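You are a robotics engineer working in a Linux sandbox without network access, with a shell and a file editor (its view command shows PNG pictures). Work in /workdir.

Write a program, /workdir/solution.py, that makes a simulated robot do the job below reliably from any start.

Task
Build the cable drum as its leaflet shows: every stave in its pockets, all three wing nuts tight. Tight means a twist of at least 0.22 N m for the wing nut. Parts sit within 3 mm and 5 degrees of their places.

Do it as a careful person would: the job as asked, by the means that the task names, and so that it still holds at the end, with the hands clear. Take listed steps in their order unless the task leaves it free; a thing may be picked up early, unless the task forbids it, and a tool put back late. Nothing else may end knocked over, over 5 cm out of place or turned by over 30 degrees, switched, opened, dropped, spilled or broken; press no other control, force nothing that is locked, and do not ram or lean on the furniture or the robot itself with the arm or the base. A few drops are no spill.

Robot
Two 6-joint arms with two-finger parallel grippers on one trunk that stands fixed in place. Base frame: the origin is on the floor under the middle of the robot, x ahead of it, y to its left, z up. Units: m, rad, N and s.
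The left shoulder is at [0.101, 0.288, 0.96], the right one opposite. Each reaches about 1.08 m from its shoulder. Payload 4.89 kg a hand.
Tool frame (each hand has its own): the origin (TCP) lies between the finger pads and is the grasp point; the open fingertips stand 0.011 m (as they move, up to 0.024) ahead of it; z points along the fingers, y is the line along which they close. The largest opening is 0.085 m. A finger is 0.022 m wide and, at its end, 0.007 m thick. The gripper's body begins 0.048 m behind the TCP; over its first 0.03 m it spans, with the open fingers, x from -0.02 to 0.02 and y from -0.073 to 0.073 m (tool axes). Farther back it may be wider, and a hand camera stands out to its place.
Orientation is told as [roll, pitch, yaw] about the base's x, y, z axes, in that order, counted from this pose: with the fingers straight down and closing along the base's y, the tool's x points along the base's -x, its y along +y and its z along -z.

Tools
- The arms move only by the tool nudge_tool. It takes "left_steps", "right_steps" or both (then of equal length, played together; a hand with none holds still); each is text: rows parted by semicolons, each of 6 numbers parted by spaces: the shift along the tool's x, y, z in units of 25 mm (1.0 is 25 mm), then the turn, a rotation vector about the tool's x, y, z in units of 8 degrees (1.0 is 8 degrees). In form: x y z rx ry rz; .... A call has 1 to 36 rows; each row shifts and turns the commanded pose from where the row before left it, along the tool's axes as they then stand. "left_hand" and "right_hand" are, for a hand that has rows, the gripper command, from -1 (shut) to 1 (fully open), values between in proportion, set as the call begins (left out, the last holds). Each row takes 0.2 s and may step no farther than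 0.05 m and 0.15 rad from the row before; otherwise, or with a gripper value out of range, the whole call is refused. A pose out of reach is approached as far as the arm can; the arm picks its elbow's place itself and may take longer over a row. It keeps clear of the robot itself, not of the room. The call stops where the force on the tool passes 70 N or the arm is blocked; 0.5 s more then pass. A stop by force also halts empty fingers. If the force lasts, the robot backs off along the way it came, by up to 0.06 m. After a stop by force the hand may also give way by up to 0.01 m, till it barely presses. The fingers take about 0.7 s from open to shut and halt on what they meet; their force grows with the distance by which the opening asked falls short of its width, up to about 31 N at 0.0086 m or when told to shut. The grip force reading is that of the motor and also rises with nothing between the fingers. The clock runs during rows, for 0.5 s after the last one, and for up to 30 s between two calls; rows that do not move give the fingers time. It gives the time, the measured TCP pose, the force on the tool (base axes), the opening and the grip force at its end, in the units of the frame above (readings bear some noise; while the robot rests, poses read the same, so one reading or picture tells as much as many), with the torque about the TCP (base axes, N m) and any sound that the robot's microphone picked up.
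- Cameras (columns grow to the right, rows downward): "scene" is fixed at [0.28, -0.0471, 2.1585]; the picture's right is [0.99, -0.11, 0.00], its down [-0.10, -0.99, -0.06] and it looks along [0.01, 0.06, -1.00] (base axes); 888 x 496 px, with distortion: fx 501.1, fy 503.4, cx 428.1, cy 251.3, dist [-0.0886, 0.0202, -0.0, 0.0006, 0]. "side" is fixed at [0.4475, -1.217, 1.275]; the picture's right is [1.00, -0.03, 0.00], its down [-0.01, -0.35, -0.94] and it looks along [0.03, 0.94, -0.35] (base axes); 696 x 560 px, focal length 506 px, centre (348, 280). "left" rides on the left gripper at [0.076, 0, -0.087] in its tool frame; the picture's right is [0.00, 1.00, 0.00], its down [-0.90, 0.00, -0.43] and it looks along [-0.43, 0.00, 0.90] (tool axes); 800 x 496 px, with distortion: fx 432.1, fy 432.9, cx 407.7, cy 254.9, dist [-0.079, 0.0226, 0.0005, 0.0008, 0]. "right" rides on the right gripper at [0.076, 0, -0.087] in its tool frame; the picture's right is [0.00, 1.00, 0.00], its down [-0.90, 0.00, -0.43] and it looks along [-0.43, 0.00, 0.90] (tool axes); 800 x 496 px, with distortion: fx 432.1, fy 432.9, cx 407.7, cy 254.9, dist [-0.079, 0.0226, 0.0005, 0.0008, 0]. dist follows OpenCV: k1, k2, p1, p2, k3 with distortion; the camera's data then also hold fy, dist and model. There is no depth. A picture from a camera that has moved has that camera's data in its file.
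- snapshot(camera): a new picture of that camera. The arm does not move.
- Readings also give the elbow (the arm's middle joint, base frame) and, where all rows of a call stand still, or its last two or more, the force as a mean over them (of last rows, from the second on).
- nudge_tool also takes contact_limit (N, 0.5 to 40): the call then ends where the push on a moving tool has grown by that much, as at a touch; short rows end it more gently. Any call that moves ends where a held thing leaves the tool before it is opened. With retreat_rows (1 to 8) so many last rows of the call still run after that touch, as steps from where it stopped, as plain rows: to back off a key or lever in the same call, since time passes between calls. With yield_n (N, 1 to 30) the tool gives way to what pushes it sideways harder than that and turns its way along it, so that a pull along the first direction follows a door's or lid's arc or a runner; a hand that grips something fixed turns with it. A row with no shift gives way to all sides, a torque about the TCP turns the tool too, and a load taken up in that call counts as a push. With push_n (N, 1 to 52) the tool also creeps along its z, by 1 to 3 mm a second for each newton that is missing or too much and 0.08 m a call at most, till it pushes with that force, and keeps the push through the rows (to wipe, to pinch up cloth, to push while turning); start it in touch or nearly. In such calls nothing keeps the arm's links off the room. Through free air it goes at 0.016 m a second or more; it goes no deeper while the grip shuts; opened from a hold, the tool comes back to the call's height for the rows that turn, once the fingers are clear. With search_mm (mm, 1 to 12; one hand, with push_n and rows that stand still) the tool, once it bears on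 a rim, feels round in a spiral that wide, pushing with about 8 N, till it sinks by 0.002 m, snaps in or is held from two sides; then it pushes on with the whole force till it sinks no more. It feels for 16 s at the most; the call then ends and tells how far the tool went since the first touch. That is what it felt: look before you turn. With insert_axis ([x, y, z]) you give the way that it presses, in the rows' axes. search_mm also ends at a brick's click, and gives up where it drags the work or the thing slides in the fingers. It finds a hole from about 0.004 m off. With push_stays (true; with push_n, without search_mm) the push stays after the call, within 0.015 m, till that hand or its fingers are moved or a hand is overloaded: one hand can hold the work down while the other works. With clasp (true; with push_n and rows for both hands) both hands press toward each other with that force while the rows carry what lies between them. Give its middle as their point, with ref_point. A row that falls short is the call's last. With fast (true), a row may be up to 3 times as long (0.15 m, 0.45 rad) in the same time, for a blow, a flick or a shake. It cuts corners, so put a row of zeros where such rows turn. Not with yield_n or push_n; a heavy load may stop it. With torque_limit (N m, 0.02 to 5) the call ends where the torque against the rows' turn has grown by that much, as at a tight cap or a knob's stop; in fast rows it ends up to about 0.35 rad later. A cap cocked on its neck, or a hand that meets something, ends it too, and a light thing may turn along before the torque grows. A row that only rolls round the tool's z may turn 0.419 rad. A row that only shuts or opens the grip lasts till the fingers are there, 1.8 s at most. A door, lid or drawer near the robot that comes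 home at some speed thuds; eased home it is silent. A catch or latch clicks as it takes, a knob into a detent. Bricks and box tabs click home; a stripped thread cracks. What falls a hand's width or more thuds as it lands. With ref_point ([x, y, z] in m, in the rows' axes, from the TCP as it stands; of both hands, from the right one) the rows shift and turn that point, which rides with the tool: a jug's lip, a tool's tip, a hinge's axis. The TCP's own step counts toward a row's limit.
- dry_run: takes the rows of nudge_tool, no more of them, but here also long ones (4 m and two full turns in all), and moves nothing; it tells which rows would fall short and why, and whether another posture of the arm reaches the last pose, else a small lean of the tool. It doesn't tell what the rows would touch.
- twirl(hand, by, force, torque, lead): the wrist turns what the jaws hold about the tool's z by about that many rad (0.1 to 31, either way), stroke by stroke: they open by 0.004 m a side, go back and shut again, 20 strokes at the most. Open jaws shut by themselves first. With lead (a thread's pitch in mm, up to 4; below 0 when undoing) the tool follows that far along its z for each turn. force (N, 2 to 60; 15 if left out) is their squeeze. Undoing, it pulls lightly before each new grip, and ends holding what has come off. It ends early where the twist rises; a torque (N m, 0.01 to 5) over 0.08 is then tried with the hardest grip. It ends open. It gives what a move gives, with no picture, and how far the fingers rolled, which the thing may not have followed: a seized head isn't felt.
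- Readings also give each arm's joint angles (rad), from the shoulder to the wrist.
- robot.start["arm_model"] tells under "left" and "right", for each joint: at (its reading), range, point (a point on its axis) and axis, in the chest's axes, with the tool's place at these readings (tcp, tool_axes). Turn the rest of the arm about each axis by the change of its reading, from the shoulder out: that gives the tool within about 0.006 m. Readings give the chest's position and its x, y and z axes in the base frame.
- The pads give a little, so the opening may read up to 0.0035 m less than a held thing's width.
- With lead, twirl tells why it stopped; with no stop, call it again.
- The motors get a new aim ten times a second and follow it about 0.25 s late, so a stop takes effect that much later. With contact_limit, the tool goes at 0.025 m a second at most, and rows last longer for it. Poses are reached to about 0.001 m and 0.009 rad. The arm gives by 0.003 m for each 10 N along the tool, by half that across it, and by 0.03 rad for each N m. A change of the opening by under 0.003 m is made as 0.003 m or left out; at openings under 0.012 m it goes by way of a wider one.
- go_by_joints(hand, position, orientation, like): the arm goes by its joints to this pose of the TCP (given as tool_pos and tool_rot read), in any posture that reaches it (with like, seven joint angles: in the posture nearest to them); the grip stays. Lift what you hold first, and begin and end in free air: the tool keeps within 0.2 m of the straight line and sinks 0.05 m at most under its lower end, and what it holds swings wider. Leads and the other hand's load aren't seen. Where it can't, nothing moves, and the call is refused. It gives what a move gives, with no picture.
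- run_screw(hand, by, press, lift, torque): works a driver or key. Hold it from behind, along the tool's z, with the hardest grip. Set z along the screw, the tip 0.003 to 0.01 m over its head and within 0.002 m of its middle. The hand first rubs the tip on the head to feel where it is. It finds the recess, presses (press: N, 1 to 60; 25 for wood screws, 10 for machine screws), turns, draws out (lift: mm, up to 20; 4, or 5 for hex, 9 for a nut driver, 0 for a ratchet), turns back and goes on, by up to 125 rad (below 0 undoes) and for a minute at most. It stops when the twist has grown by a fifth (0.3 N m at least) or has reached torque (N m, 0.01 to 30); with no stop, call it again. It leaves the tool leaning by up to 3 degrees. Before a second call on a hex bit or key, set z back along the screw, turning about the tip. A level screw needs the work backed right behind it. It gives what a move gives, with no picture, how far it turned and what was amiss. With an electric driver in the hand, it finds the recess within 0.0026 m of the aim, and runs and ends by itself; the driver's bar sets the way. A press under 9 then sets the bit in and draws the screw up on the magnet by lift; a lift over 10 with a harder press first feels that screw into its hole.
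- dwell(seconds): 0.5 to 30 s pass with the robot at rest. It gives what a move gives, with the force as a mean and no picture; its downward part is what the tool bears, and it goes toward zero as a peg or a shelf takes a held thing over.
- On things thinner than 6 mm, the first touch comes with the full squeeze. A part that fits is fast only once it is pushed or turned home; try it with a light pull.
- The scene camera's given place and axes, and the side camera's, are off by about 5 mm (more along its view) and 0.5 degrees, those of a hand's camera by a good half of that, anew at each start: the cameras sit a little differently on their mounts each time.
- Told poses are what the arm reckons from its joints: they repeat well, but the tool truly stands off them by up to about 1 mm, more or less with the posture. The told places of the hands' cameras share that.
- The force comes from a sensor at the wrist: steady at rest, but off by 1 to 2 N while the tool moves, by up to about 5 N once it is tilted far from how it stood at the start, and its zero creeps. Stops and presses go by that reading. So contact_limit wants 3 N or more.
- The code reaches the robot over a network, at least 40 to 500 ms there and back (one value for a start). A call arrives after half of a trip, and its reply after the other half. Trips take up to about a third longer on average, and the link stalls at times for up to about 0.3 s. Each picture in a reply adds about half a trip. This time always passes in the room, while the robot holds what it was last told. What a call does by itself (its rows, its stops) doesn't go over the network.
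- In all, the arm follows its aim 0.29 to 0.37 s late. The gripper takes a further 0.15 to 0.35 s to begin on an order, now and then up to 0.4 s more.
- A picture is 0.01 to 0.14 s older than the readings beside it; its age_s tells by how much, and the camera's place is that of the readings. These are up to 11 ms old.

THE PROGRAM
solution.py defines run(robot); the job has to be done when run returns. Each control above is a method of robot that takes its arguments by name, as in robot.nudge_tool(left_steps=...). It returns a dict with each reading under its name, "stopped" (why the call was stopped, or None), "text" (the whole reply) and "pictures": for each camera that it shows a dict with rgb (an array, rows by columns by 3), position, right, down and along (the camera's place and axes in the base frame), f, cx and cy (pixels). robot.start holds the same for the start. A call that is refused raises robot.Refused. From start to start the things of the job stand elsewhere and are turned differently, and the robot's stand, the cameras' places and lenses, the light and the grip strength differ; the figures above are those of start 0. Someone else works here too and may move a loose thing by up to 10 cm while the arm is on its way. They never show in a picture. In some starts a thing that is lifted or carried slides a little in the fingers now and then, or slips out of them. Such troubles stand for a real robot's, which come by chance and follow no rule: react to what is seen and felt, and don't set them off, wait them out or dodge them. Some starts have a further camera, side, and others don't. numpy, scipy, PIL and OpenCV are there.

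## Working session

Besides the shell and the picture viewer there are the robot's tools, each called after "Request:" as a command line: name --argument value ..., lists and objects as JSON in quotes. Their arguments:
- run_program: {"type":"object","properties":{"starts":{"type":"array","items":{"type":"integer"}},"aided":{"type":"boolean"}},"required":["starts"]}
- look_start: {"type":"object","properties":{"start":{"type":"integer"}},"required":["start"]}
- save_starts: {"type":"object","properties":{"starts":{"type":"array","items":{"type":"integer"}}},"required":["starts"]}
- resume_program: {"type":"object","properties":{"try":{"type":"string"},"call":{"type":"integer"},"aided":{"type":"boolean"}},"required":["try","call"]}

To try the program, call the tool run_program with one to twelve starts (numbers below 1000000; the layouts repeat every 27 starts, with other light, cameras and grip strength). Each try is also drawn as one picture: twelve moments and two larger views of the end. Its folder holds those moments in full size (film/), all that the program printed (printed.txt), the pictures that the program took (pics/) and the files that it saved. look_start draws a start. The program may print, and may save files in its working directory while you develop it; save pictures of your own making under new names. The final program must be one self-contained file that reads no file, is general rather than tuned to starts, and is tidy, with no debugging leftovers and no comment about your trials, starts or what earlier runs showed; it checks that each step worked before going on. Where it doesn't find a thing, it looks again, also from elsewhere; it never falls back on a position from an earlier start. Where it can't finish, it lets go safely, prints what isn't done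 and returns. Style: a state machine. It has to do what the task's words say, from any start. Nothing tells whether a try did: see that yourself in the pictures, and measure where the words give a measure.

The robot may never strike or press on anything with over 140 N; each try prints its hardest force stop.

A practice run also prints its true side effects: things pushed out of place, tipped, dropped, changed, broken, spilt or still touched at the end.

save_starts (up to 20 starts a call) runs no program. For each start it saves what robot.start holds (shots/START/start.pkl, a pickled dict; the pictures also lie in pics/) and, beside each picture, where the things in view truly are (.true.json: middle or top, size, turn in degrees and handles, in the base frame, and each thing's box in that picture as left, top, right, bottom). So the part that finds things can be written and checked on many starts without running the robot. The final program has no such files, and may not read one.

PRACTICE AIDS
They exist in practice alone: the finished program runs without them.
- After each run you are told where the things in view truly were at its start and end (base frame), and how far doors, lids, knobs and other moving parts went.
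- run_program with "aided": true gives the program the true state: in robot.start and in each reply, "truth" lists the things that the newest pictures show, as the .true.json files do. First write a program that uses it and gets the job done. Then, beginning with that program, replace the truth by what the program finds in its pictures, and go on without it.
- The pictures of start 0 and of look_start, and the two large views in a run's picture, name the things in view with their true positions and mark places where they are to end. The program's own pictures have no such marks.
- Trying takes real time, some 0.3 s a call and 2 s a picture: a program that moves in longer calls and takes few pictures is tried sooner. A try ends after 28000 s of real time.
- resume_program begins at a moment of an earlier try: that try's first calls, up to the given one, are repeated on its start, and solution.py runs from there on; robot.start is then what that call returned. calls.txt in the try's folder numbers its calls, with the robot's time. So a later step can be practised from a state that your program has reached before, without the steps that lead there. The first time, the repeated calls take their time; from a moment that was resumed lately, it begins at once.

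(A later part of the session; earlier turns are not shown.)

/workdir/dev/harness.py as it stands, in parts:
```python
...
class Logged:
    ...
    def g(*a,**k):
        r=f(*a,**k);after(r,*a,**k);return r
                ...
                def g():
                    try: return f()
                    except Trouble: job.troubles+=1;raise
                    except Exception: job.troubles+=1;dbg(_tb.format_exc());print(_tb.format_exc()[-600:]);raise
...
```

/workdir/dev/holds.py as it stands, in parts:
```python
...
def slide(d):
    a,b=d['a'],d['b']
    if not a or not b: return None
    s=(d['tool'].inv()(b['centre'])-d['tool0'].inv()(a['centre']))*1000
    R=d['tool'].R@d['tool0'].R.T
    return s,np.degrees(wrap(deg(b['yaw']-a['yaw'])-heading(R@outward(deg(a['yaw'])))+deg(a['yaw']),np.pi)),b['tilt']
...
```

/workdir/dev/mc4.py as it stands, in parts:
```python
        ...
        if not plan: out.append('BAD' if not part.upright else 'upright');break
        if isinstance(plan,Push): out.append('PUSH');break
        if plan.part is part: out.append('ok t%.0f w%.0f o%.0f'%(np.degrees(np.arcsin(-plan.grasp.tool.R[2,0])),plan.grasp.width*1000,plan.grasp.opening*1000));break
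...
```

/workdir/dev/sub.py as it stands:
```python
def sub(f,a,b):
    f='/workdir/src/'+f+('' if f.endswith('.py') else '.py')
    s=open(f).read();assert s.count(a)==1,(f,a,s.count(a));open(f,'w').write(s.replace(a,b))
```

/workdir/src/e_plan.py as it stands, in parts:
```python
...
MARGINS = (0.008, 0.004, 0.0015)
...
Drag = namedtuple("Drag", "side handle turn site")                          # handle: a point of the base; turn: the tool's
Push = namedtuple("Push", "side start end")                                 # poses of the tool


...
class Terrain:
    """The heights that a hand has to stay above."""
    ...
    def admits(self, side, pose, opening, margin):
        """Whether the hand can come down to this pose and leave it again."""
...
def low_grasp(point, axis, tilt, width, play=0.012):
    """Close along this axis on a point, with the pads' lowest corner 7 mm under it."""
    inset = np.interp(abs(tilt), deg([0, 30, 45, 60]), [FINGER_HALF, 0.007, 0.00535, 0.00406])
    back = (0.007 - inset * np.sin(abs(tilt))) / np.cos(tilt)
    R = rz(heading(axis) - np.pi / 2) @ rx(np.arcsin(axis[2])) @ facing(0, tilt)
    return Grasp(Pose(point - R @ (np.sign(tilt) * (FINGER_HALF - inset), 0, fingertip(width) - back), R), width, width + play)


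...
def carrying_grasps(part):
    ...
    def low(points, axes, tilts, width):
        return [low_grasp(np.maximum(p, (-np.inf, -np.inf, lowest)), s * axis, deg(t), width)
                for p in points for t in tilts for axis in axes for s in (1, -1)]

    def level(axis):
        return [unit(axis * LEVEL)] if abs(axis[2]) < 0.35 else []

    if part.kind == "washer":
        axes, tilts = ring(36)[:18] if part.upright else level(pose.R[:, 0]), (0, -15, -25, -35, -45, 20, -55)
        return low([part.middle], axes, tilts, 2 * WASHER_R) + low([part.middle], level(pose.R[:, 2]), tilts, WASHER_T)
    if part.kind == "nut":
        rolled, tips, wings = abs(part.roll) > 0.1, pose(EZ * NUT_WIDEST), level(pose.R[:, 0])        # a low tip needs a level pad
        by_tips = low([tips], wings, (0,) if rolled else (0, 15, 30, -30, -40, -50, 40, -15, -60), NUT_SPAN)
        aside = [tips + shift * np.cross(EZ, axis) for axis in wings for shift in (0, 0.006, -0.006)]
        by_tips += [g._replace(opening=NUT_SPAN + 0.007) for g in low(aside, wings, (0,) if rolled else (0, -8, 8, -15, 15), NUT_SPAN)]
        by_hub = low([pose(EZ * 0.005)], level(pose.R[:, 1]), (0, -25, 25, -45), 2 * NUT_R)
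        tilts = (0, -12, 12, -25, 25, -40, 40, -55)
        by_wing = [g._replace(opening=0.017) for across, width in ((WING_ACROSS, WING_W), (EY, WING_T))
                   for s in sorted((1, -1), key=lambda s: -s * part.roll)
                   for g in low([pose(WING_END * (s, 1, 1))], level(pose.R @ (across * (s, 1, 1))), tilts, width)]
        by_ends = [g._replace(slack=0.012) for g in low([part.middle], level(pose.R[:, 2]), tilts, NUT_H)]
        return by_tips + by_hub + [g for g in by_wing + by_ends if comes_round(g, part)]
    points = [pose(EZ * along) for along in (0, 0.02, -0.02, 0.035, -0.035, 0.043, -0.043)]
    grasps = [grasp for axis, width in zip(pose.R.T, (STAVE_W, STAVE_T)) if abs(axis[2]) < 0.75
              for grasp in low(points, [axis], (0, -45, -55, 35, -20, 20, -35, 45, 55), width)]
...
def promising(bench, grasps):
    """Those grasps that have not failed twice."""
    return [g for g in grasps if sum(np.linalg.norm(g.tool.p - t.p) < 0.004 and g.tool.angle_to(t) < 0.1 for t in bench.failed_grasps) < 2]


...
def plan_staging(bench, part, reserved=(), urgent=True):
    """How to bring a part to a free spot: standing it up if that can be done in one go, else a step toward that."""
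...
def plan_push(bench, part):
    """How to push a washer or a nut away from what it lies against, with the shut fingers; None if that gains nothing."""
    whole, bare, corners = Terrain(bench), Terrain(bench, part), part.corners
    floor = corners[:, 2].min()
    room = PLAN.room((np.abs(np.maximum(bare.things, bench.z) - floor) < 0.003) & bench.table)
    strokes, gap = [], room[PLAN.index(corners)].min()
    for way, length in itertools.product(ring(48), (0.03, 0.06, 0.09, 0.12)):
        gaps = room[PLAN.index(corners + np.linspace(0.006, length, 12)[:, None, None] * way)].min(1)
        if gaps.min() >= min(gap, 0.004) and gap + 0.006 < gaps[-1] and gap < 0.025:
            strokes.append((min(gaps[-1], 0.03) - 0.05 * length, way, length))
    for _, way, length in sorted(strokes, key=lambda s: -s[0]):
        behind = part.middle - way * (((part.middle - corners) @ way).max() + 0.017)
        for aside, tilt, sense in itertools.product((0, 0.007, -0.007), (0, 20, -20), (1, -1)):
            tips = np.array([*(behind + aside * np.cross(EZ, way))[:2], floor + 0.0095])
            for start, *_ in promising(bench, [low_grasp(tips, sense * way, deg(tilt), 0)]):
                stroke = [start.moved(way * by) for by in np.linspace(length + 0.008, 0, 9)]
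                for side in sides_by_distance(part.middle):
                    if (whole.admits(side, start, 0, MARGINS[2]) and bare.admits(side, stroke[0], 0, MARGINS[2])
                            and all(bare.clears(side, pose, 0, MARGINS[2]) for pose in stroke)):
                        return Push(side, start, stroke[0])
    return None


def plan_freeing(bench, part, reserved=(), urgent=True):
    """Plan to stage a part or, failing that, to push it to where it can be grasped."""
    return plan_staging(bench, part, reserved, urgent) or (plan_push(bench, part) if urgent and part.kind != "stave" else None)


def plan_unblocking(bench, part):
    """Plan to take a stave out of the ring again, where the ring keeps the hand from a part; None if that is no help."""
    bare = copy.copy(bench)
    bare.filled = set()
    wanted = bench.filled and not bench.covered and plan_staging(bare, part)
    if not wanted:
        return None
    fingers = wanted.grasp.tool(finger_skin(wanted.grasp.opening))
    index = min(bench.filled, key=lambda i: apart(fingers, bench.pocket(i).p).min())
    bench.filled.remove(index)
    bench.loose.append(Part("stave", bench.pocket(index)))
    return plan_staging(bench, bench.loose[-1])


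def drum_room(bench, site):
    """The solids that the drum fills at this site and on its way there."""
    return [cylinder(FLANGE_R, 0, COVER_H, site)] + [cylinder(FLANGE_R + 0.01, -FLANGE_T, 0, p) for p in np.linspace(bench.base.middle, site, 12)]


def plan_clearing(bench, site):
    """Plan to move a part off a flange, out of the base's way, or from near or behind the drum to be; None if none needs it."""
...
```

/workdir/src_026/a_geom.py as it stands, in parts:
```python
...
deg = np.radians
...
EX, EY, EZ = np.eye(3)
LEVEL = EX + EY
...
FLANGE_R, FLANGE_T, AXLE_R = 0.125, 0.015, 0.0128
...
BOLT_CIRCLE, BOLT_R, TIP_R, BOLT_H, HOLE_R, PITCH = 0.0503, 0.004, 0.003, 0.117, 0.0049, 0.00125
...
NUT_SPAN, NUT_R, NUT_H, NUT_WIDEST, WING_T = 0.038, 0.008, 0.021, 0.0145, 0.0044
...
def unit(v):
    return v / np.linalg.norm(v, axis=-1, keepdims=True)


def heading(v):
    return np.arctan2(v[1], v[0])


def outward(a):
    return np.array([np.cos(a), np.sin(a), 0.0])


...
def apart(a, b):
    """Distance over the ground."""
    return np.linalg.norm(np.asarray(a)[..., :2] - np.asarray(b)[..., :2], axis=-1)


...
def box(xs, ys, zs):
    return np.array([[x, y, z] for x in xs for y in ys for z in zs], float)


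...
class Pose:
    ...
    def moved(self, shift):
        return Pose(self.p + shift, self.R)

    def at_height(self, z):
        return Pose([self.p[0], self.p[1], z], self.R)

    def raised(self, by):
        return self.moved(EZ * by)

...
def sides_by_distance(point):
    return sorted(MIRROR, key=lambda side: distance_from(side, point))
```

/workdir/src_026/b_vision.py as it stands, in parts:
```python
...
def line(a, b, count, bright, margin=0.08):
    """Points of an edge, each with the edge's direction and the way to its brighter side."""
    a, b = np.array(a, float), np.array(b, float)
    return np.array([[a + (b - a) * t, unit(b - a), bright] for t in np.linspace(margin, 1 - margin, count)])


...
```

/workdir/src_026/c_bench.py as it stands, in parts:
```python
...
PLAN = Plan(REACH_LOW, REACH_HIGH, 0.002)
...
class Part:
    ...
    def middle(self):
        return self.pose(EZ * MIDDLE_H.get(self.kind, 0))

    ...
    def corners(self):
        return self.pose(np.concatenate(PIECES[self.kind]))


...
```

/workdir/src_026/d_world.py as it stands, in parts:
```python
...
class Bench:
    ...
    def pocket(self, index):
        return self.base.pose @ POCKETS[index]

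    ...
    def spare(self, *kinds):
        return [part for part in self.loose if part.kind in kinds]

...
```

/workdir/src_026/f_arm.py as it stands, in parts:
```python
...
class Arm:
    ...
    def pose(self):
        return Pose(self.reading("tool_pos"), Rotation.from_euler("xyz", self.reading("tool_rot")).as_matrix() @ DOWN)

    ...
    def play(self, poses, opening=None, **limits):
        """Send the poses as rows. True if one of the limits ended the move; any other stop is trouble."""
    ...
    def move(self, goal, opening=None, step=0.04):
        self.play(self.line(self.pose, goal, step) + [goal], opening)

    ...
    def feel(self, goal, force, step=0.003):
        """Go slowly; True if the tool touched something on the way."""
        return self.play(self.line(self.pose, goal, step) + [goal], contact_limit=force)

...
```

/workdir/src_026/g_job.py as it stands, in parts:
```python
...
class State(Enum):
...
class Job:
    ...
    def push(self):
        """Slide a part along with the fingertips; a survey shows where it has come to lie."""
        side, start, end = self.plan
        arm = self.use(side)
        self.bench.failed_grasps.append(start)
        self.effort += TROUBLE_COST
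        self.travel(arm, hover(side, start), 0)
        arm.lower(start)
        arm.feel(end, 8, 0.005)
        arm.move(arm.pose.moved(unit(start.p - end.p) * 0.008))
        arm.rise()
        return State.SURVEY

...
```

View /workdir/v/a.png

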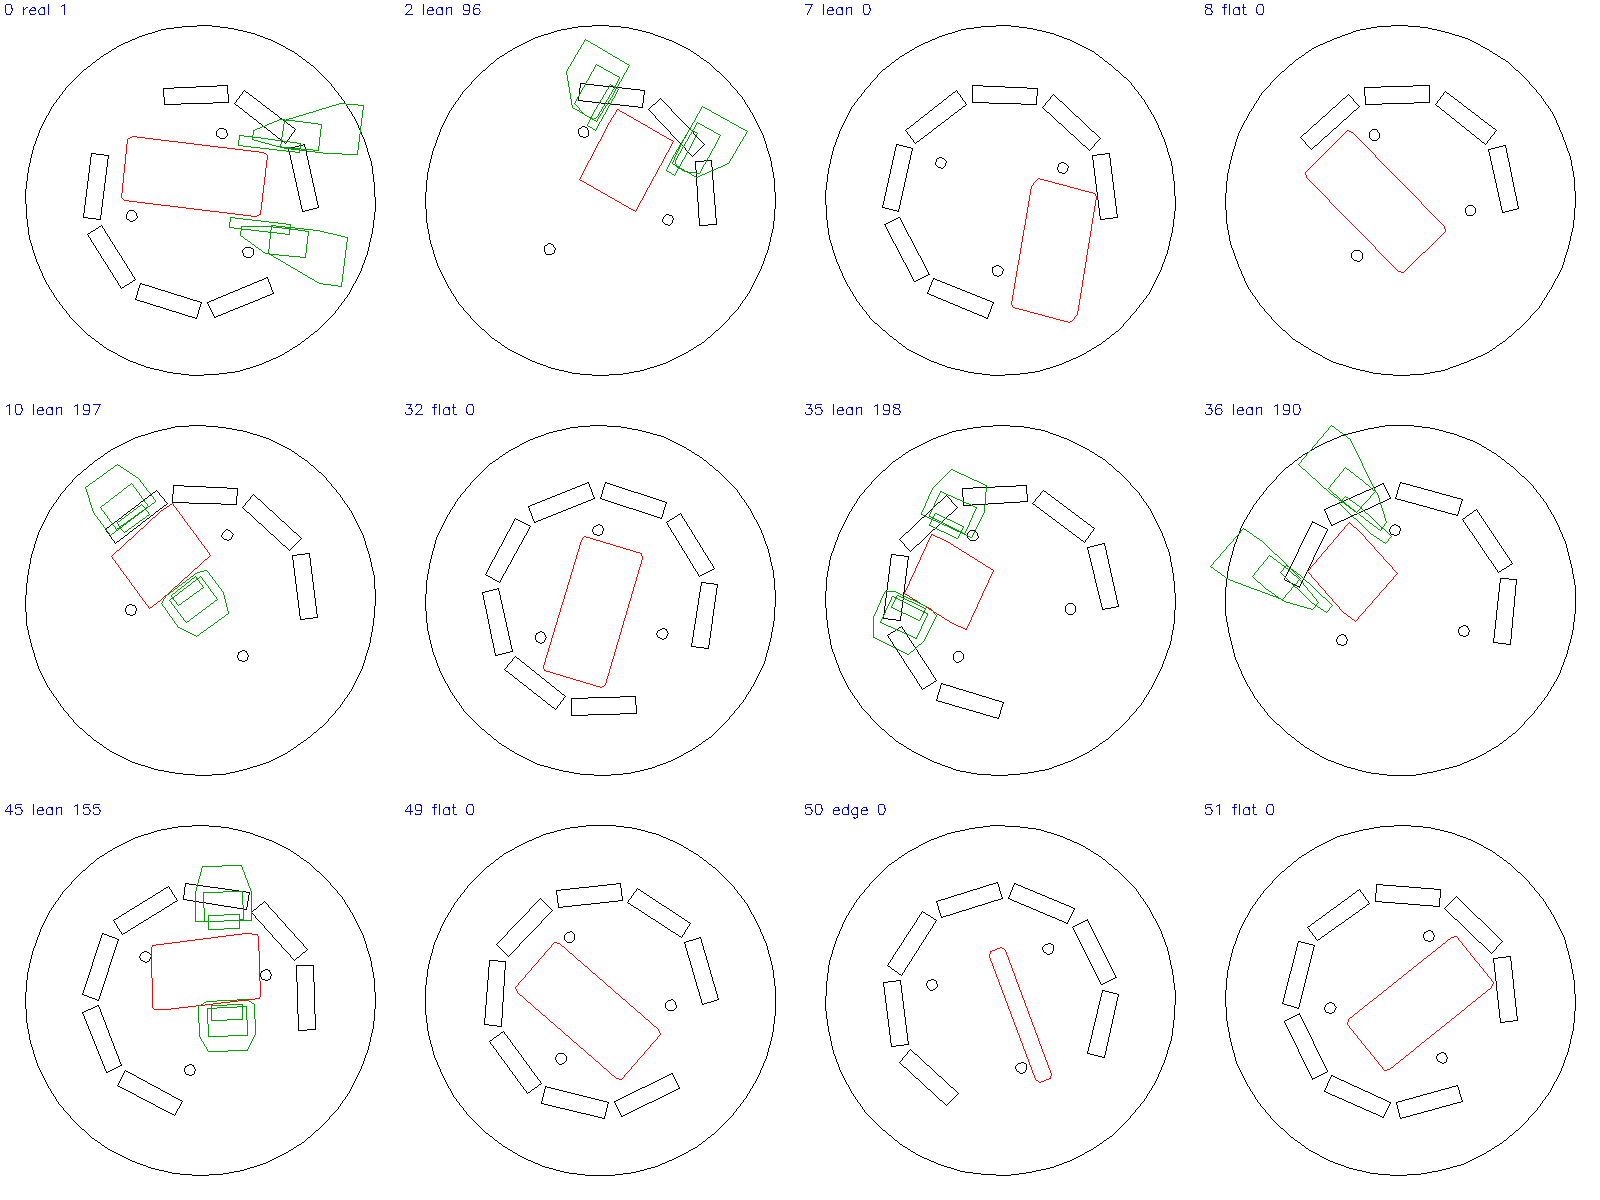

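```bash
cd /workdir && export OMP_NUM_THREADS=1 && python3 - <<'E'
exec(open('dev/sub.py').read())
sub('e_plan','''Push = namedtuple("Push", "side start end")                                 # poses of the tool
''','''Push = namedtuple("Push", "side start end on_top")                          # start, end: poses of the tool
''')
sub('e_plan','''                        return Push(side, start, stroke[0])
    return None


def plan_freeing(bench, part, reserved=(), urgent=True):
    """Plan to stage a part or, failing that, to push it to where it can be grasped."""
    return plan_staging(bench, part, reserved, urgent) or (plan_push(bench, part) if urgent and part.kind != "stave" else None)
''','''                        return Push(side, start, stroke[0], False)
    return None


def plan_slide(bench, part):
    """How to draw a lying stave out from between the bolts, with the shut fingers pressed on it; None if it cannot slide."""
    if part.pose.lean < deg(85) or apart(part.middle, bench.base.middle) > BOLT_CIRCLE:
        return None
    bare, top = Terrain(bench, part), part.corners[:, 2].max()
    core = part.pose(box((-0.018, 0, 0.018), (0,), np.linspace(-0.05, 0.05, 21)))
    for way in sorted((sense * part.pose.R[:, 2] * LEVEL for sense in (1, -1)), key=lambda w: w @ (bench.base.middle - part.middle)):
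        if bare.things[PLAN.index(core + way * 0.04)].max() > part.middle[2]:
            continue
        for along, skew, tilt, sense in itertools.product((0.035, 0.043, 0.02), (0, 20, -20, 40, -40), (45, 55, 35), (1, -1)):
            tips = np.array([*(part.middle + way * along)[:2], top + 0.0095])
            for start, *_ in promising(bench, [low_grasp(tips, sense * outward(heading(way) + deg(skew - 90)), sense * deg(tilt), 0)]):
                for side in sides_by_distance(part.middle):
                    if all(bare.admits(side, start.moved(way * by), 0, MARGINS[2]) for by in (0, 0.02, 0.04)):
                        return Push(side, start, start.moved(way * 0.04), True)
    return None


def plan_freeing(bench, part, reserved=(), urgent=True):
    """Plan to stage a part or, failing that, to shift it to where it can be grasped."""
    plan_shift = plan_slide if part.kind == "stave" else plan_push
    return plan_staging(bench, part, reserved, urgent) or (plan_shift(bench, part) if urgent else None)
''')
a=open('src/e_plan.py').read();i=a.index('def plan_unblocking');j=a.index('def drum_room')
a=a[:i]+'''def plan_unblocking(bench, part):
    """Plan to take a stave out of the ring again, where the ring keeps the hand from a part; None if that is no help."""
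    leaning = [p for p in bench.spare("stave") if p.upright and apart(p.middle, bench.base.middle) < FLANGE_R]
    bare = copy.copy(bench)
    bare.filled, bare.loose = set(), [p for p in bench.loose if p not in leaning]
    wanted = (bench.filled or leaning) and not bench.covered and plan_freeing(bare, part)
    if not wanted:
        return None
    if plan := next(filter(None, (plan_staging(bench, stave) for stave in leaning)), None):
        return plan
    hand = (wanted.start if isinstance(wanted, Push) else wanted.grasp.tool)(EZ * -0.03)
    for index in sorted(bench.filled, key=lambda i: apart(hand, bench.pocket(i).p)):
        bare.filled, bare.loose = bench.filled - {index}, bench.loose + [Part("stave", bench.pocket(index))]
        if plan := plan_staging(bare, bare.loose[-1]):
            bench.filled, bench.loose = bare.filled, bare.loose
            return plan
    return None


'''+a[j:]
open('src/e_plan.py','w').write(a)
sub('g_job','''        side, start, end = self.plan
''','''        side, start, end, on_top = self.plan
''')
sub('g_job','''        arm.feel(end, 8, 0.005)
        arm.move(arm.pose.moved(unit(start.p - end.p) * 0.008))
''','''        if not on_top:
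            arm.feel(end, 8, 0.005)
            arm.move(arm.pose.moved(unit(start.p - end.p) * 0.008))
        elif arm.feel(start.raised(-0.008), 4, 0.002):
            arm.play([pose.at_height(arm.pose.p[2] - 0.0015) for pose in [start] + arm.line(start, end, 0.005) + [end]])
''')
E
sed -i "s/if isinstance(plan,Push): out.append('PUSH');break/if isinstance(plan,Push): out.append('SLIDE');part.pose=part.pose.moved(plan.end.p-plan.start.p);continue/" dev/mc4.py
(python3 dev/mc4.py 0 30 > /tmp/m1.txt & python3 dev/mc4.py 30 60 > /tmp/m2.txt; wait); cat /tmp/m1.txt /tmp/m2.txt | grep -c BAD;  cat /tmp/m1.txt /tmp/m2.txt | grep "BAD\|^0 \| s \|SLIDE"; grep -n "def upright" -A4 src/c_bench.py; cat dev/mc3.py
```

```text
4
0 real 7 r 18 s s s SLIDE ok t-20 w46 o58 8s
2 lean 3 r 34 s BAD 7s
3 lean 4 r 55 s ok t-18 w12 o24 2s
4 lean 8 r 5 s s ok t-29 w12 o24 6s
7 lean 7 r 52 BAD 2s
8 flat 4 r 18 SLIDE ok t-45 w46 o58 1s
9 edge 8 r 18 s SLIDE ok t-45 w12 o24 3s
10 lean 4 r 43 s ok t-0 w12 o24 5s
11 edge 7 r 19 s s s s ok t-45 w12 o18 8s
12 flat 8 r 20 s s s ok t35 w46 o58 4s
13 lean 7 r 11 s ok t24 w12 o24 2s
19 flat 5 r 18 SLIDE ok t-45 w46 o58 1s
22 flat 6 r 21 SLIDE ok t-45 w46 o58 1s
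25 flat 8 r 13 s s SLIDE ok t-20 w46 o58 5s
31 lean 5 r 37 s s ok t-20 w46 o58 7s
32 flat 8 r 10 s s SLIDE ok t35 w46 o58 5s
35 lean 7 r 39 s s s s s BAD 27s
36 lean 5 r 40 s s s BAD 16s
37 flat 6 r 14 SLIDE ok t-45 w46 o58 1s
40 lean 3 r 22 s ok t-20 w46 o58 2s
41 flat 7 r 19 s SLIDE SLIDE ok t-45 w46 o58 4s
43 flat 5 r 21 SLIDE ok t-45 w46 o58 1s
44 flat 7 r 16 SLIDE SLIDE ok t35 w46 o58 2s
45 lean 7 r 21 s s s ok t-55 w46 o58 7s
49 flat 8 r 12 s s SLIDE ok t-45 w46 o58 5s
50 edge 7 r 18 s s s s SLIDE ok t-20 w12 o24 7s
51 flat 8 r 14 s s SLIDE ok t-20 w46 o58 6s
53 flat 7 r 17 s SLIDE ok t35 w46 o58 2s
55 flat 7 r 15 s ok t-55 w46 o52 1s
67:    def upright(self):
68-        return self.pose.R[2, 2] > 0.95
69-
70-    @property
71-    def roll(self):
exec(open('/workdir/dev/off.py').read())
def case(seed):
    rng=np.random.default_rng(seed)
    b=bench_at(*[('021_start113',409),('021_start111',491)][seed%2]);b.loose=[];b.clutter=b.clutter*((PLAN.xy[...,1]<-0.2)|b.fixtures)
    kind='nut' if rng.random()<0.65 else 'washer'
    free=PLAN.room((PLAN.heights(solids_of(b.parts()))==0)&(b.clutter==0)&b.table)
    k=rng.choice(7,p=[.4,.12,.22,.08,.08,.05,.05]) if kind=='nut' else int(rng.random()<0.2)
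    rest=NUT_RESTS[k] if kind=='nut' else rested('washer',rx(deg(90)*k))
    while True:
        part=Part(kind,Pose((rng.uniform(0.62,1.0),rng.uniform(-0.3,0.42),b.z),rz(rng.uniform(0,6.3)))@rest)
        gap=free[PLAN.index(part.corners)].min()
        if 0.001<gap<0.02 and PLAN.room(b.table)[PLAN.index(part.middle)]>0.035: break
    b.loose=[part];return b,part,k,gap
if __name__=='__main__':
  class A: roll=0
  for seed in range(int(sys.argv[1]),int(sys.argv[2])):
    b,part,k,gap=case(seed);t0=time.time();home=b.base.middle
    if plan_pick(b,[part],{'left':A,'right':A}) or plan_staging(b,part): r='ok'
    elif 'plan_push' in globals() and plan_push(b,part): r='push'
    else:
        d=plan_room(b,[part],0);a=d and b.with_drum_at(Pose(d.site,b.base.pose.R))
        r='nodrag' if not d else 'room' if plan_staging(a,part,drum_room(a,home)) else 'room+push' if 'plan_push' in globals() and plan_push(a,part) else 'BAD'
    print(seed,r,part.kind,k,(part.middle[:2]*1000).round(),'yaw %.0f gap %.0f r %.0f %.0fs'%(np.degrees(part.pose.yaw),gap*1000,apart(part.middle,home)*1000,time.time()-t0),flush=True)
```

```bash
cd /workdir && cat dev/cfg.py dev/build.py dev/harness.py; sed -n 262,306p runs/026_start131/calls.txt | cut -c1-150; cat runs/026_start131/printed.txt
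```

```text
RESUME={}
def STOP(job,state): return False
import sys,glob
s=''.join(open(f).read() for f in sorted(glob.glob('/workdir/src/*.py')))
if len(sys.argv)>1:
    s+=open('/workdir/dev/harness.py').read()
    for f in sys.argv[1:]: s+='\n'+open(f).read()
open('/workdir/solution.py','w').write(s)
compile(s,'solution.py','exec');print(len(s.splitlines()),'lines')


# ======== development harness
import pickle as _pk, os as _os, time as _time, json as _json, sys as _sys, traceback as _tb
np.set_printoptions(precision=4, suppress=True, linewidth=200)
def show(p): return (p.p*1000).round(1),np.degrees(Rotation.from_matrix(p.R).as_euler('xyz')).round(1)
class Logged:
    def __init__(s, robot):
        s._r=robot; s.start=robot.start; s.n=0; s.last=robot.start; s.Refused=robot.Refused; s.pics=0
        s.f=open('log.pkl','wb'); _pk.dump(('start',{},{k:v for k,v in robot.start.items() if k!='pictures'}),s.f); s.f.flush()
    def __getattr__(s, name):
        def f(**k):
            r=getattr(s._r,name)(**k); s.n+=1
            q=dict(r); q['pictures']={c:{a:b for a,b in p.items() if a!='rgb'} for c,p in (r.get('pictures') or {}).items()}
            _pk.dump((name,k,q),s.f); s.f.flush(); s.last=r
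            return r
        return f
def tell(a,tag=''):
    r=a.readings;h=a.side
    print(tag,(a.pose.p*1000).round(1),r[h+'_tool_rot'],'F',r[h+'_contact_force'],'T',r[h+'_wrist_torque'],'w',r[h+'_width'],r[h+'_finger_force'],'t',r['clock'],str(r['stopped'])[:60])
_DBG=None
def dbg(*a): print(*a,file=_DBG or _sys.stdout,flush=True)
def _plain(x):
    if isinstance(x,Pose): return ('#pose',x.p,x.R)
    if isinstance(x,Part): return ('#part',x.kind,_plain(x.pose))
    if isinstance(x,list): return [_plain(v) for v in x]
    return x
def _unplain(x):
    if isinstance(x,tuple) and x[0]=='#pose': return Pose(x[1],x[2])
    if isinstance(x,tuple) and x[0]=='#part': return Part(x[1],_unplain(x[2]))
    if isinstance(x,list): return [_unplain(v) for v in x]
    return x
def save_job(job,state,name):
    import gzip
    d=dict(state=state.name,bench={k:_plain(v) for k,v in job.bench.__dict__.items()},arms={h:(_plain(a.mount),a.balance) for h,a in job.arms.items()},
           readings={k:v for k,v in job.arms['left'].readings.items() if k!='pictures'},job={k:v for k,v in job.__dict__.items() if isinstance(v,(int,bool))})
    _pk.dump(d,gzip.open(name,'wb',1))
def load_job(job,name):
    import gzip
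    d=_pk.load(gzip.open(name,'rb'))
    job.bench.__dict__.update({k:_unplain(v) for k,v in d['bench'].items()});job.__dict__.update(d['job'])
    job.bench.cover_home=job.bench.cover_home or Pose((0.81,-0.355,0.782))
    for h,(m,b) in d['arms'].items(): job.arms[h].mount,job.arms[h].balance=_unplain(m),b
    job.arms['left'].readings.update(d['readings'])
    return State[d['state']]
def _wrap(owner,name,after):
    f=getattr(owner,name) if owner else globals()[name]
    def g(*a,**k):
        r=f(*a,**k);after(r,*a,**k);return r
    if owner: setattr(owner,name,g)
    else: globals()[name]=g
def instrument(robot):
    n=lambda:f'[{robot.n}]'
    _wrap(None,'track',lambda r,views,shape,pose,*a,**k:_sys._getframe(2).f_code.co_name!='<genexpr>' and dbg('    ',n(),'track',_sys._getframe(2).f_code.co_name,'d',((r.pose.p-pose.p)*1000).round(1),'ang %.1f'%np.degrees(r.pose.angle_to(pose)),'sup %.2f'%r.support,r.count))
    _wrap(Arm,'check_load',lambda r,a,v:dbg('    ',n(),'held',*show(a.load.held)))
    _wrap(Arm,'feel',lambda r,a,g,*x:dbg('    ',n(),'feel',r,'off',((a.pose.p-g.p)*1000).round(1),'F',a.reading('contact_force'),'w',a.reading('width'),'load',(a.carried.p*1000).round(1) if a.load else ''))
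    _wrap(Arm,'turn',lambda r,a,ang,*x,**k:dbg('    ',n(),'turn %.2f'%ang,r,'roll %.2f twist %.2f'%(a.roll,a.twist),'F',a.reading('contact_force'),'w',a.reading('width'),(a.pose.p*1000).round(1)) if ang>0 else None)
    _wrap(Bench,'move_drum',lambda r,b,p:dbg('    ',n(),'drum',*show(b.base.pose)))
    _wrap(Bench,'refit',lambda r,b,p,v:dbg('    ',n(),'refit',p.kind,'moved',((r.p-p.pose.p)*1000).round(1),'to',*show(r)))
    _wrap(Bench,'find_nut',lambda r,b,i,v:dbg('    ',n(),'nut on bolt',((r.p-b.on_bolt(i,WASHER_T).p)*1000).round(1),show(r)[1]))
    _wrap(Bench,'find_bolt',lambda r,b,i,v:dbg('    ',n(),'tip',((r.p-b.on_bolt(i).p)*1000).round(1)))
    _wrap(Bench,'update',lambda r,b,v:dbg('    ',n(),'UPDATE',len(v),'z %.1f'%(b.z*1000),*[f"\n        {p.kind} {show(Pose(p.middle,p.pose.R))[0]} {show(p.pose)[1]}" for p in [b.base,b.cover,b.rack]+b.loose if not b.racked(p)],'\n        staves',len(b.spare('stave')),b.filled,b.covered,b.washered,b.nutted,b.snug,b.tight))
def run(robot):
    global _DBG
    import io,contextlib
    _DBG=open('debug.txt','w')
    robot=Logged(robot);instrument(robot)
    job,state=Job(robot),State.SURVEY;job.robot=robot;job.troubles=0
    if robot.start.get('clock',1)>0.5: state=load_job(job,'/workdir/runs/'+RESUME[min(RESUME,key=lambda t:abs(t-robot.start['clock']))]);job.troubles=0;RESUMED(job)
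    for st in State:
        if st is not State.END:
            def guard(f):
                def g():
                    try: return f()
                    except Trouble: job.troubles+=1;raise
                    except Exception: job.troubles+=1;dbg(_tb.format_exc());print(_tb.format_exc()[-600:]);raise
                return g
            setattr(job,st.name.lower(),guard(getattr(job,st.name.lower())))
    t0=_time.time()
    while state is not State.END and not STOP(job,state):
        t=job.plan
        if state in(State.CHOOSE,State.SURVEY): save_job(job,state,f'state_{robot.n}.gz')
        if state is not State.CHOOSE: dbg(f'[{robot.n}]',state.name,'t',job.arms['left'].readings['clock'],'real %d'%(_time.time()-t0),*((t.side,t.part.kind,*show(t.part.pose),'grasp',*show(t.grasp.tool),t.grasp.width,*(('goal',*show(t.goal)) if t.goal else ())) if state is State.PICK else (t.side,t.handle,t.site) if state is State.MOVE_BASE else (t.side,*show(t.start),*show(t.end)) if state is State.PUSH else ()))
        o=io.StringIO()
        with contextlib.redirect_stdout(o): state=job.step(state)
        if o.getvalue(): dbg('!!',f'[{robot.n}]',o.getvalue().strip());print(f'[{robot.n}]',o.getvalue().strip()[:700])
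    print('t',job.arms['left'].readings['clock'],'real %d'%(_time.time()-t0))
def RESUMED(job): pass
262 525.7 s nudge_tool
263 525.8 s snapshot
264 528.5 s nudge_tool
265 528.6 s snapshot
266 551.1 s nudge_tool
267 551.3 s snapshot
268 554.2 s nudge_tool
269 555.8 s nudge_tool
270 557.5 s nudge_tool
271 560.5 s nudge_tool
272 560.6 s snapshot
273 563.1 s nudge_tool
274 564.8 s nudge_tool
275 566.0 s nudge_tool
276 567.2 s nudge_tool
277 568.3 s nudge_tool
278 570.3 s nudge_tool
279 570.5 s snapshot
280 572.6 s nudge_tool
281 573.7 s nudge_tool
282 576.0 s nudge_tool
283 577.2 s nudge_tool
284 579.0 s nudge_tool
285 585.4 s nudge_tool
286 589.0 s nudge_tool
287 592.7 s nudge_tool
288 594.3 s nudge_tool
289 597.2 s nudge_tool
290 598.8 s nudge_tool
291 600.4 s nudge_tool
292 603.5 s nudge_tool
293 603.7 s snapshot
294 606.1 s nudge_tool
295 606.3 s snapshot
296 609.2 s nudge_tool
297 609.3 s snapshot
298 611.8 s nudge_tool
299 611.9 s snapshot
300 614.8 s nudge_tool
301 617.3 s nudge_tool
302 617.5 s snapshot
303 620.1 s nudge_tool
304 620.3 s snapshot
305 623.3 s nudge_tool
306 623.5 s snapshot
STAGE: the washer has slipped
SET_STAVE: the stave has slipped
No stave is in sight and in reach; the drum is drawn aside.
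No stave is in sight and in reach; the drum is drawn aside.
No stave is in sight and in reach; the drum is drawn aside.
No stave is in sight and in reach; the drum is drawn aside.
No stave is in sight and in reach; the drum is drawn aside.
No stave is in sight and in reach; the drum is drawn aside.
Not done: 1 staves, 1 top flange, 3 washers and 3 nuts are not in place; 3 nuts are not tight.
```

```bash
cd /workdir && export OMP_NUM_THREADS=1 && (python3 dev/all27.py 0 5 > /tmp/a0.txt 2>&1 & python3 dev/all27.py 1 5 > /tmp/a1.txt 2>&1; wait); cat /tmp/a0.txt /tmp/a1.txt | cut -c1-200; cat runs/026_start134/printed.txt; ls runs/026_start134 runs/026_start134/pics | head -150 | tr '\n' ' '
```

```text
2 ok  t 820 real 3 far [('w', 1066, 316)]
4 ok  t 847 real 3 far []
6 ok  t 850 real 3 far []
8 ok  t 853 real 3 far [('w', 1055, 294)]
10 ok  t 863 real 5 far [('w', 970, 44), ('w', 982, 200)]
12 ok  t 810 real 4 far [('n', 965, 226)]
14 ok  t 885 real 3 far []
16 ok  t 846 real 3 far []
18 ok  t 827 real 3 far []
20 ok  t 863 real 4 far [('w', 1045, 329), ('w', 1034, 165)]
22 ok  t 861 real 3 far [('w', 1047, 244)]
24 ok  t 861 real 3 far []
26 ok  t 871 real 5 far [('w', 1065, 293), ('n', 960, 169)]
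1 ok  t 831 real 3 far [('w', 913, 88)]
3 ok  t 844 real 4 far [('w', 992, 172)]
5 ok  t 866 real 5 far [('w', 1049, 147)]
7 ok  t 822 real 4 far [('w', 1089, 264)]
9 ok  t 876 real 4 far [('n', 1022, 330), ('w', 996, 197)]
11 ok  t 834 real 3 far []
13 ok  t 882 real 5 far [('w', 996, 233), ('w', 1009, 118)]
15 ok  t 860 real 4 far []
17 ok  t 804 real 3 far []
19 ok  t 874 real 5 far [('w', 1014, 285)]
21 ok  t 891 real 4 far [('w', 986, 116)]
23 ok  t 910 real 4 far [('w', 943, 39), ('w', 1022, 2)]
25 ok  t 875 real 3 far []
PICK: the fingers missed the nut
PICK: the fingers missed the nut
The drum is built.
runs/026_start134: calls.txt film film.png pics printed.txt solution.py  runs/026_start134/pics: 000_left.json 000_left.png 000_right.json 000_right.png 000_scene.json 000_scene.png 000_side.json 000_side.png 003_right.json 003_right.png 006_right.json 006_right.png 009_right.json 009_right.png 013_left.json 013_left.png 015_left.json 015_left.png 018_left.json 018_left.png 020_left.json 020_left.png 028_left.json 028_left.png 031_left.json 031_left.png 041_right.json 041_right.png 044_right.json 044_right.png 046_right.json 046_right.png 049_right.json 049_right.png 053_left.json 053_left.png 055_left.json 055_left.png 058_left.json 058_left.png 060_left.json 060_left.png 063_left.json 063_left.png 069_left.json 069_left.png 076_left.json 076_left.png 078_left.json 078_left.png 086_left.json 086_left.png 092_left.json 092_left.png 097_right.json 097_right.png 105_right.json 105_right.png 109_left.json 109_left.png 114_left.json 114_left.png 124_left.json 124_left.png 129_left.json 129_left.png 138_left.json 138_left.png 144_left.json 144_left.png 153_left.json 153_left.png 159_left.json 159_left.png 169_left.json 169_left.png 174_left.json 174_left.png 183_left.json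 183_left.png 189_left.json 189_left.png 201_left.json 201_left.png 206_left.json 206_left.png 215_left.json 215_left.png 220_left.json 220_left.png 232_left.json 232_left.png 238_left.json 238_left.png 247_right.json 247_right.png 249_right.json 249_right.png 252_right.json 252_right.png 255_left.json 255_left.png 257_left.json 257_left.png 259_left.json 259_left.png 261_left.json 261_left.png 264_left.json 264_left.png 274_right.json 274_right.png 276_right.json 276_right.png 278_right.json 278_right.png 280_right.json 280_right.png 283_left.json 283_left.png 285_left.json 285_left.png 287_left.json 287_left.png 289_left.json 289_left.png 292_left.json 292_left.png 298_left.json 298_left.png 304_left.json 304_left.png 308_right.json 308_right.png 310_right.json 310_right.png 316_right.json 316_right.png 322_right.json 322_right.png 326_left.json 
```

```bash
cd /workdir && ls runs/026_start134/pics/*.png | xargs -n1 basename | sed 's/.png//' | tr '\n' ' '; cat dev/mont.py; python3 dev/mont.py runs/026_start134/pics 4 0.5 041_right 044_right 046_right 049_right 063_left 069_left 076_left 078_left 086_left 092_left 097_right 105_right
```

```text
000_left 000_right 000_scene 000_side 003_right 006_right 009_right 013_left 015_left 018_left 020_left 028_left 031_left 041_right 044_right 046_right 049_right 053_left 055_left 058_left 060_left 063_left 069_left 076_left 078_left 086_left 092_left 097_right 105_right 109_left 114_left 124_left 129_left 138_left 144_left 153_left 159_left 169_left 174_left 183_left 189_left 201_left 206_left 215_left 220_left 232_left 238_left 247_right 249_right 252_right 255_left 257_left 259_left 261_left 264_left 274_right 276_right 278_right 280_right 283_left 285_left 287_left 289_left 292_left 298_left 304_left 308_right 310_right 316_right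 322_right 326_left 331_left 337_left 343_left 351_left 356_left 362_left 365_left 372_left 380_left 386_left 392_left 394_left 400_left 416_left 445_left 447_left 452_left 458_left 461_left 466_left 485_left 518_left 520_left 526_left 532_left 535_left 544_right 546_right 548_right 551_left 553_left 555_left 557_left 560_left 565_left 576_left 614_left 616_left 626_left 628_left 636_left 638_left 646_left 648_left import sys,cv2,numpy as np
d=sys.argv[1];cols=int(sys.argv[2]);sc=float(sys.argv[3]);names=sys.argv[4:]
ims=[]
for n in names:
    crop=None
    if ':' in n: n,c=n.split(':');crop=list(map(int,c.split(',')))
    i=cv2.imread(f'{d}/{n}'+('' if n.endswith('.png') else '.png'))
    if crop:i=i[crop[1]:crop[3],crop[0]:crop[2]]
    i=cv2.resize(i,None,fx=sc,fy=sc,interpolation=cv2.INTER_CUBIC if sc>1 else cv2.INTER_AREA)
    cv2.putText(i,n[-22:],(3,14),0,0.5,(0,255,255),1);ims.append(i)
H=max(i.shape[0] for i in ims);W=max(i.shape[1] for i in ims)
ims=[cv2.copyMakeBorder(i,0,H-i.shape[0],0,W-i.shape[1],0) for i in ims]
while len(ims)%cols:ims.append(ims[0]*0)
cv2.imwrite('/workdir/v/a.png',np.vstack([np.hstack(ims[k:k+cols]) for k in range(0,len(ims),cols)]))
```

```bash
cd /workdir && python3 dev/mont.py runs/026_start134/pics 3 0.65 020_left 028_left 031_left 060_left 063_left 069_left 264_left 289_left 292_left 298_left 304_left 310_right; sed -n '264,274p;532,545p' runs/026_start134/calls.txt | tr '\n' ';'
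```

```text
264 637.7 s snapshot;265 644.3 s nudge_tool;266 648.3 s nudge_tool;267 648.6 s snapshot;268 652.4 s nudge_tool;269 652.7 s snapshot;270 655.9 s nudge_tool;271 657.3 s nudge_tool;272 659.1 s nudge_tool;273 661.1 s nudge_tool;274 665.1 s nudge_tool;532 1295.1 s nudge_tool;533 1298.5 s nudge_tool;534 1301.7 s nudge_tool;535 1305.4 s nudge_tool;536 1306.8 s nudge_tool;537 1310.0 s nudge_tool;538 1313.6 s nudge_tool;539 1316.8 s nudge_tool;540 1320.4 s nudge_tool;541 1321.8 s nudge_tool;542 1323.2 s nudge_tool;543 1324.5 s nudge_tool;544 1328.0 s nudge_tool;545 1331.6 s nudge_tool;
```

View /workdir/v/a.png

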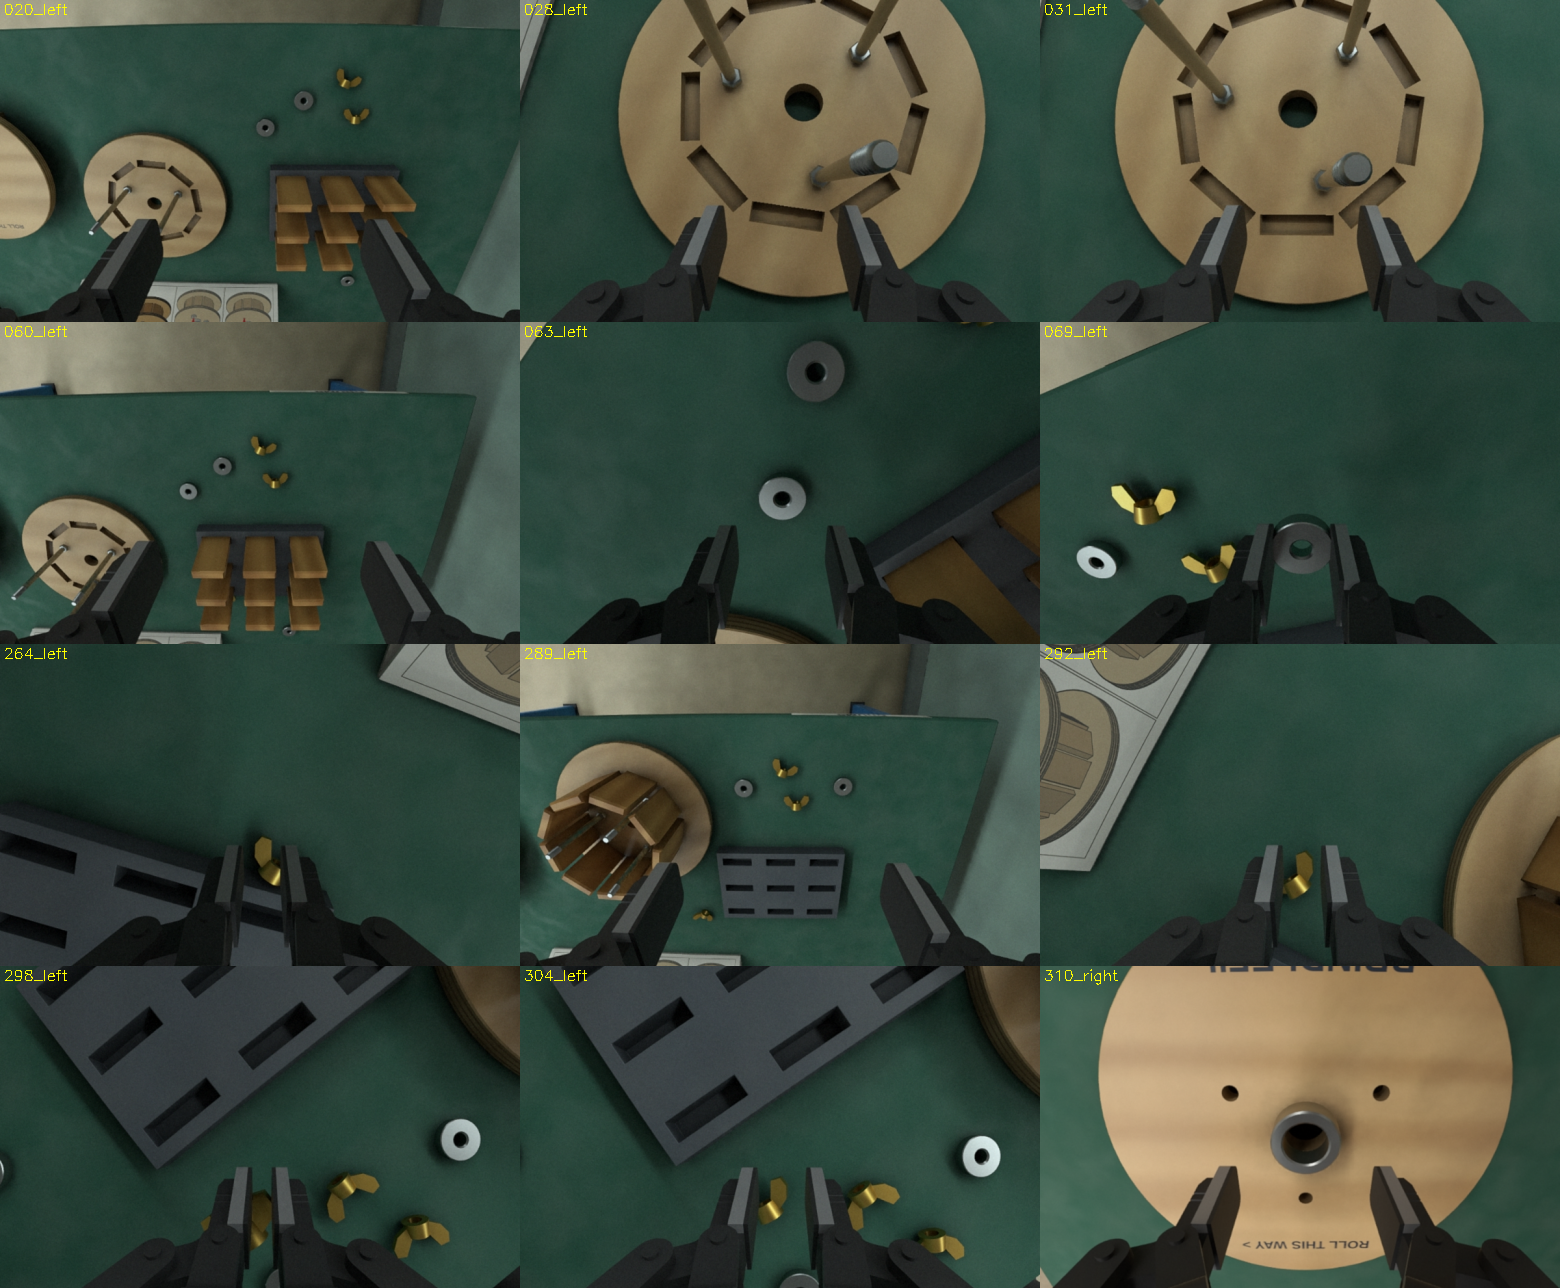

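```bash
cd /workdir && python3 dev/mont.py runs/026_start134/pics 3 0.65 520_left 526_left 532_left 535_left 557_left 560_left
```

```text
(no output)
```

View /workdir/v/a.png

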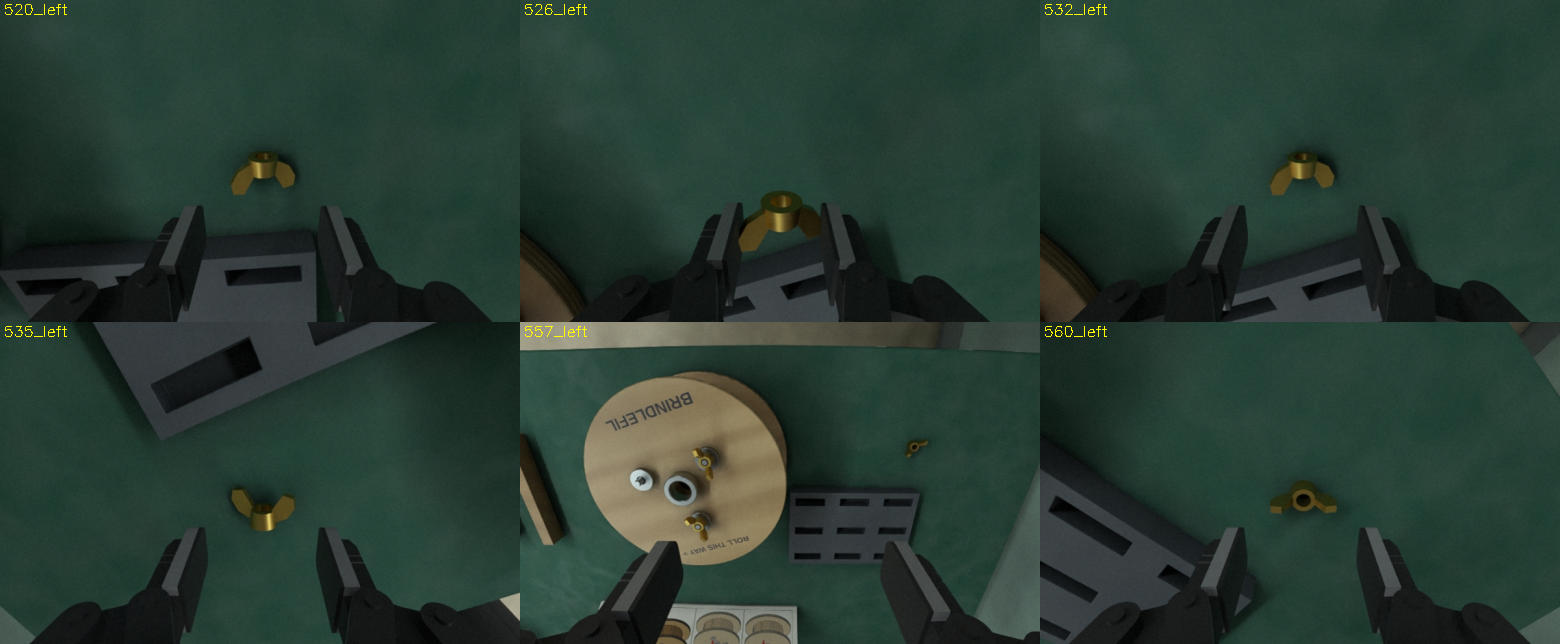

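```bash
cd /workdir && python3 - <<'E'
exec(open('dev/sub.py').read())
sub('e_plan','''        by_hub = low([pose(EZ * 0.005)], level(pose.R[:, 1]), (0, -25, 25, -45), 2 * NUT_R)
''','''        by_hub = [g._replace(slack=0.006) for g in low([pose(EZ * 0.005)], level(pose.R[:, 1]), (0, -25, 25, -45), 2 * NUT_R)]
''')
s=open('dev/harness.py').read()
s=s.replace("if robot.start.get('clock',1)>0.5: state","if RESUME and robot.start.get('clock',1)>0.5: state")
open('dev/harness.py','w').write(s)
E
cat > dev/cfg_131.py <<'E'
RESUME={}
def STOP(job,state): return (len(job.bench.filled)==9 and state is State.CHOOSE) or job.troubles>5 or job.searches>0
E
python3 dev/build.py dev/cfg_131.py
```

```text
2294 lines
```

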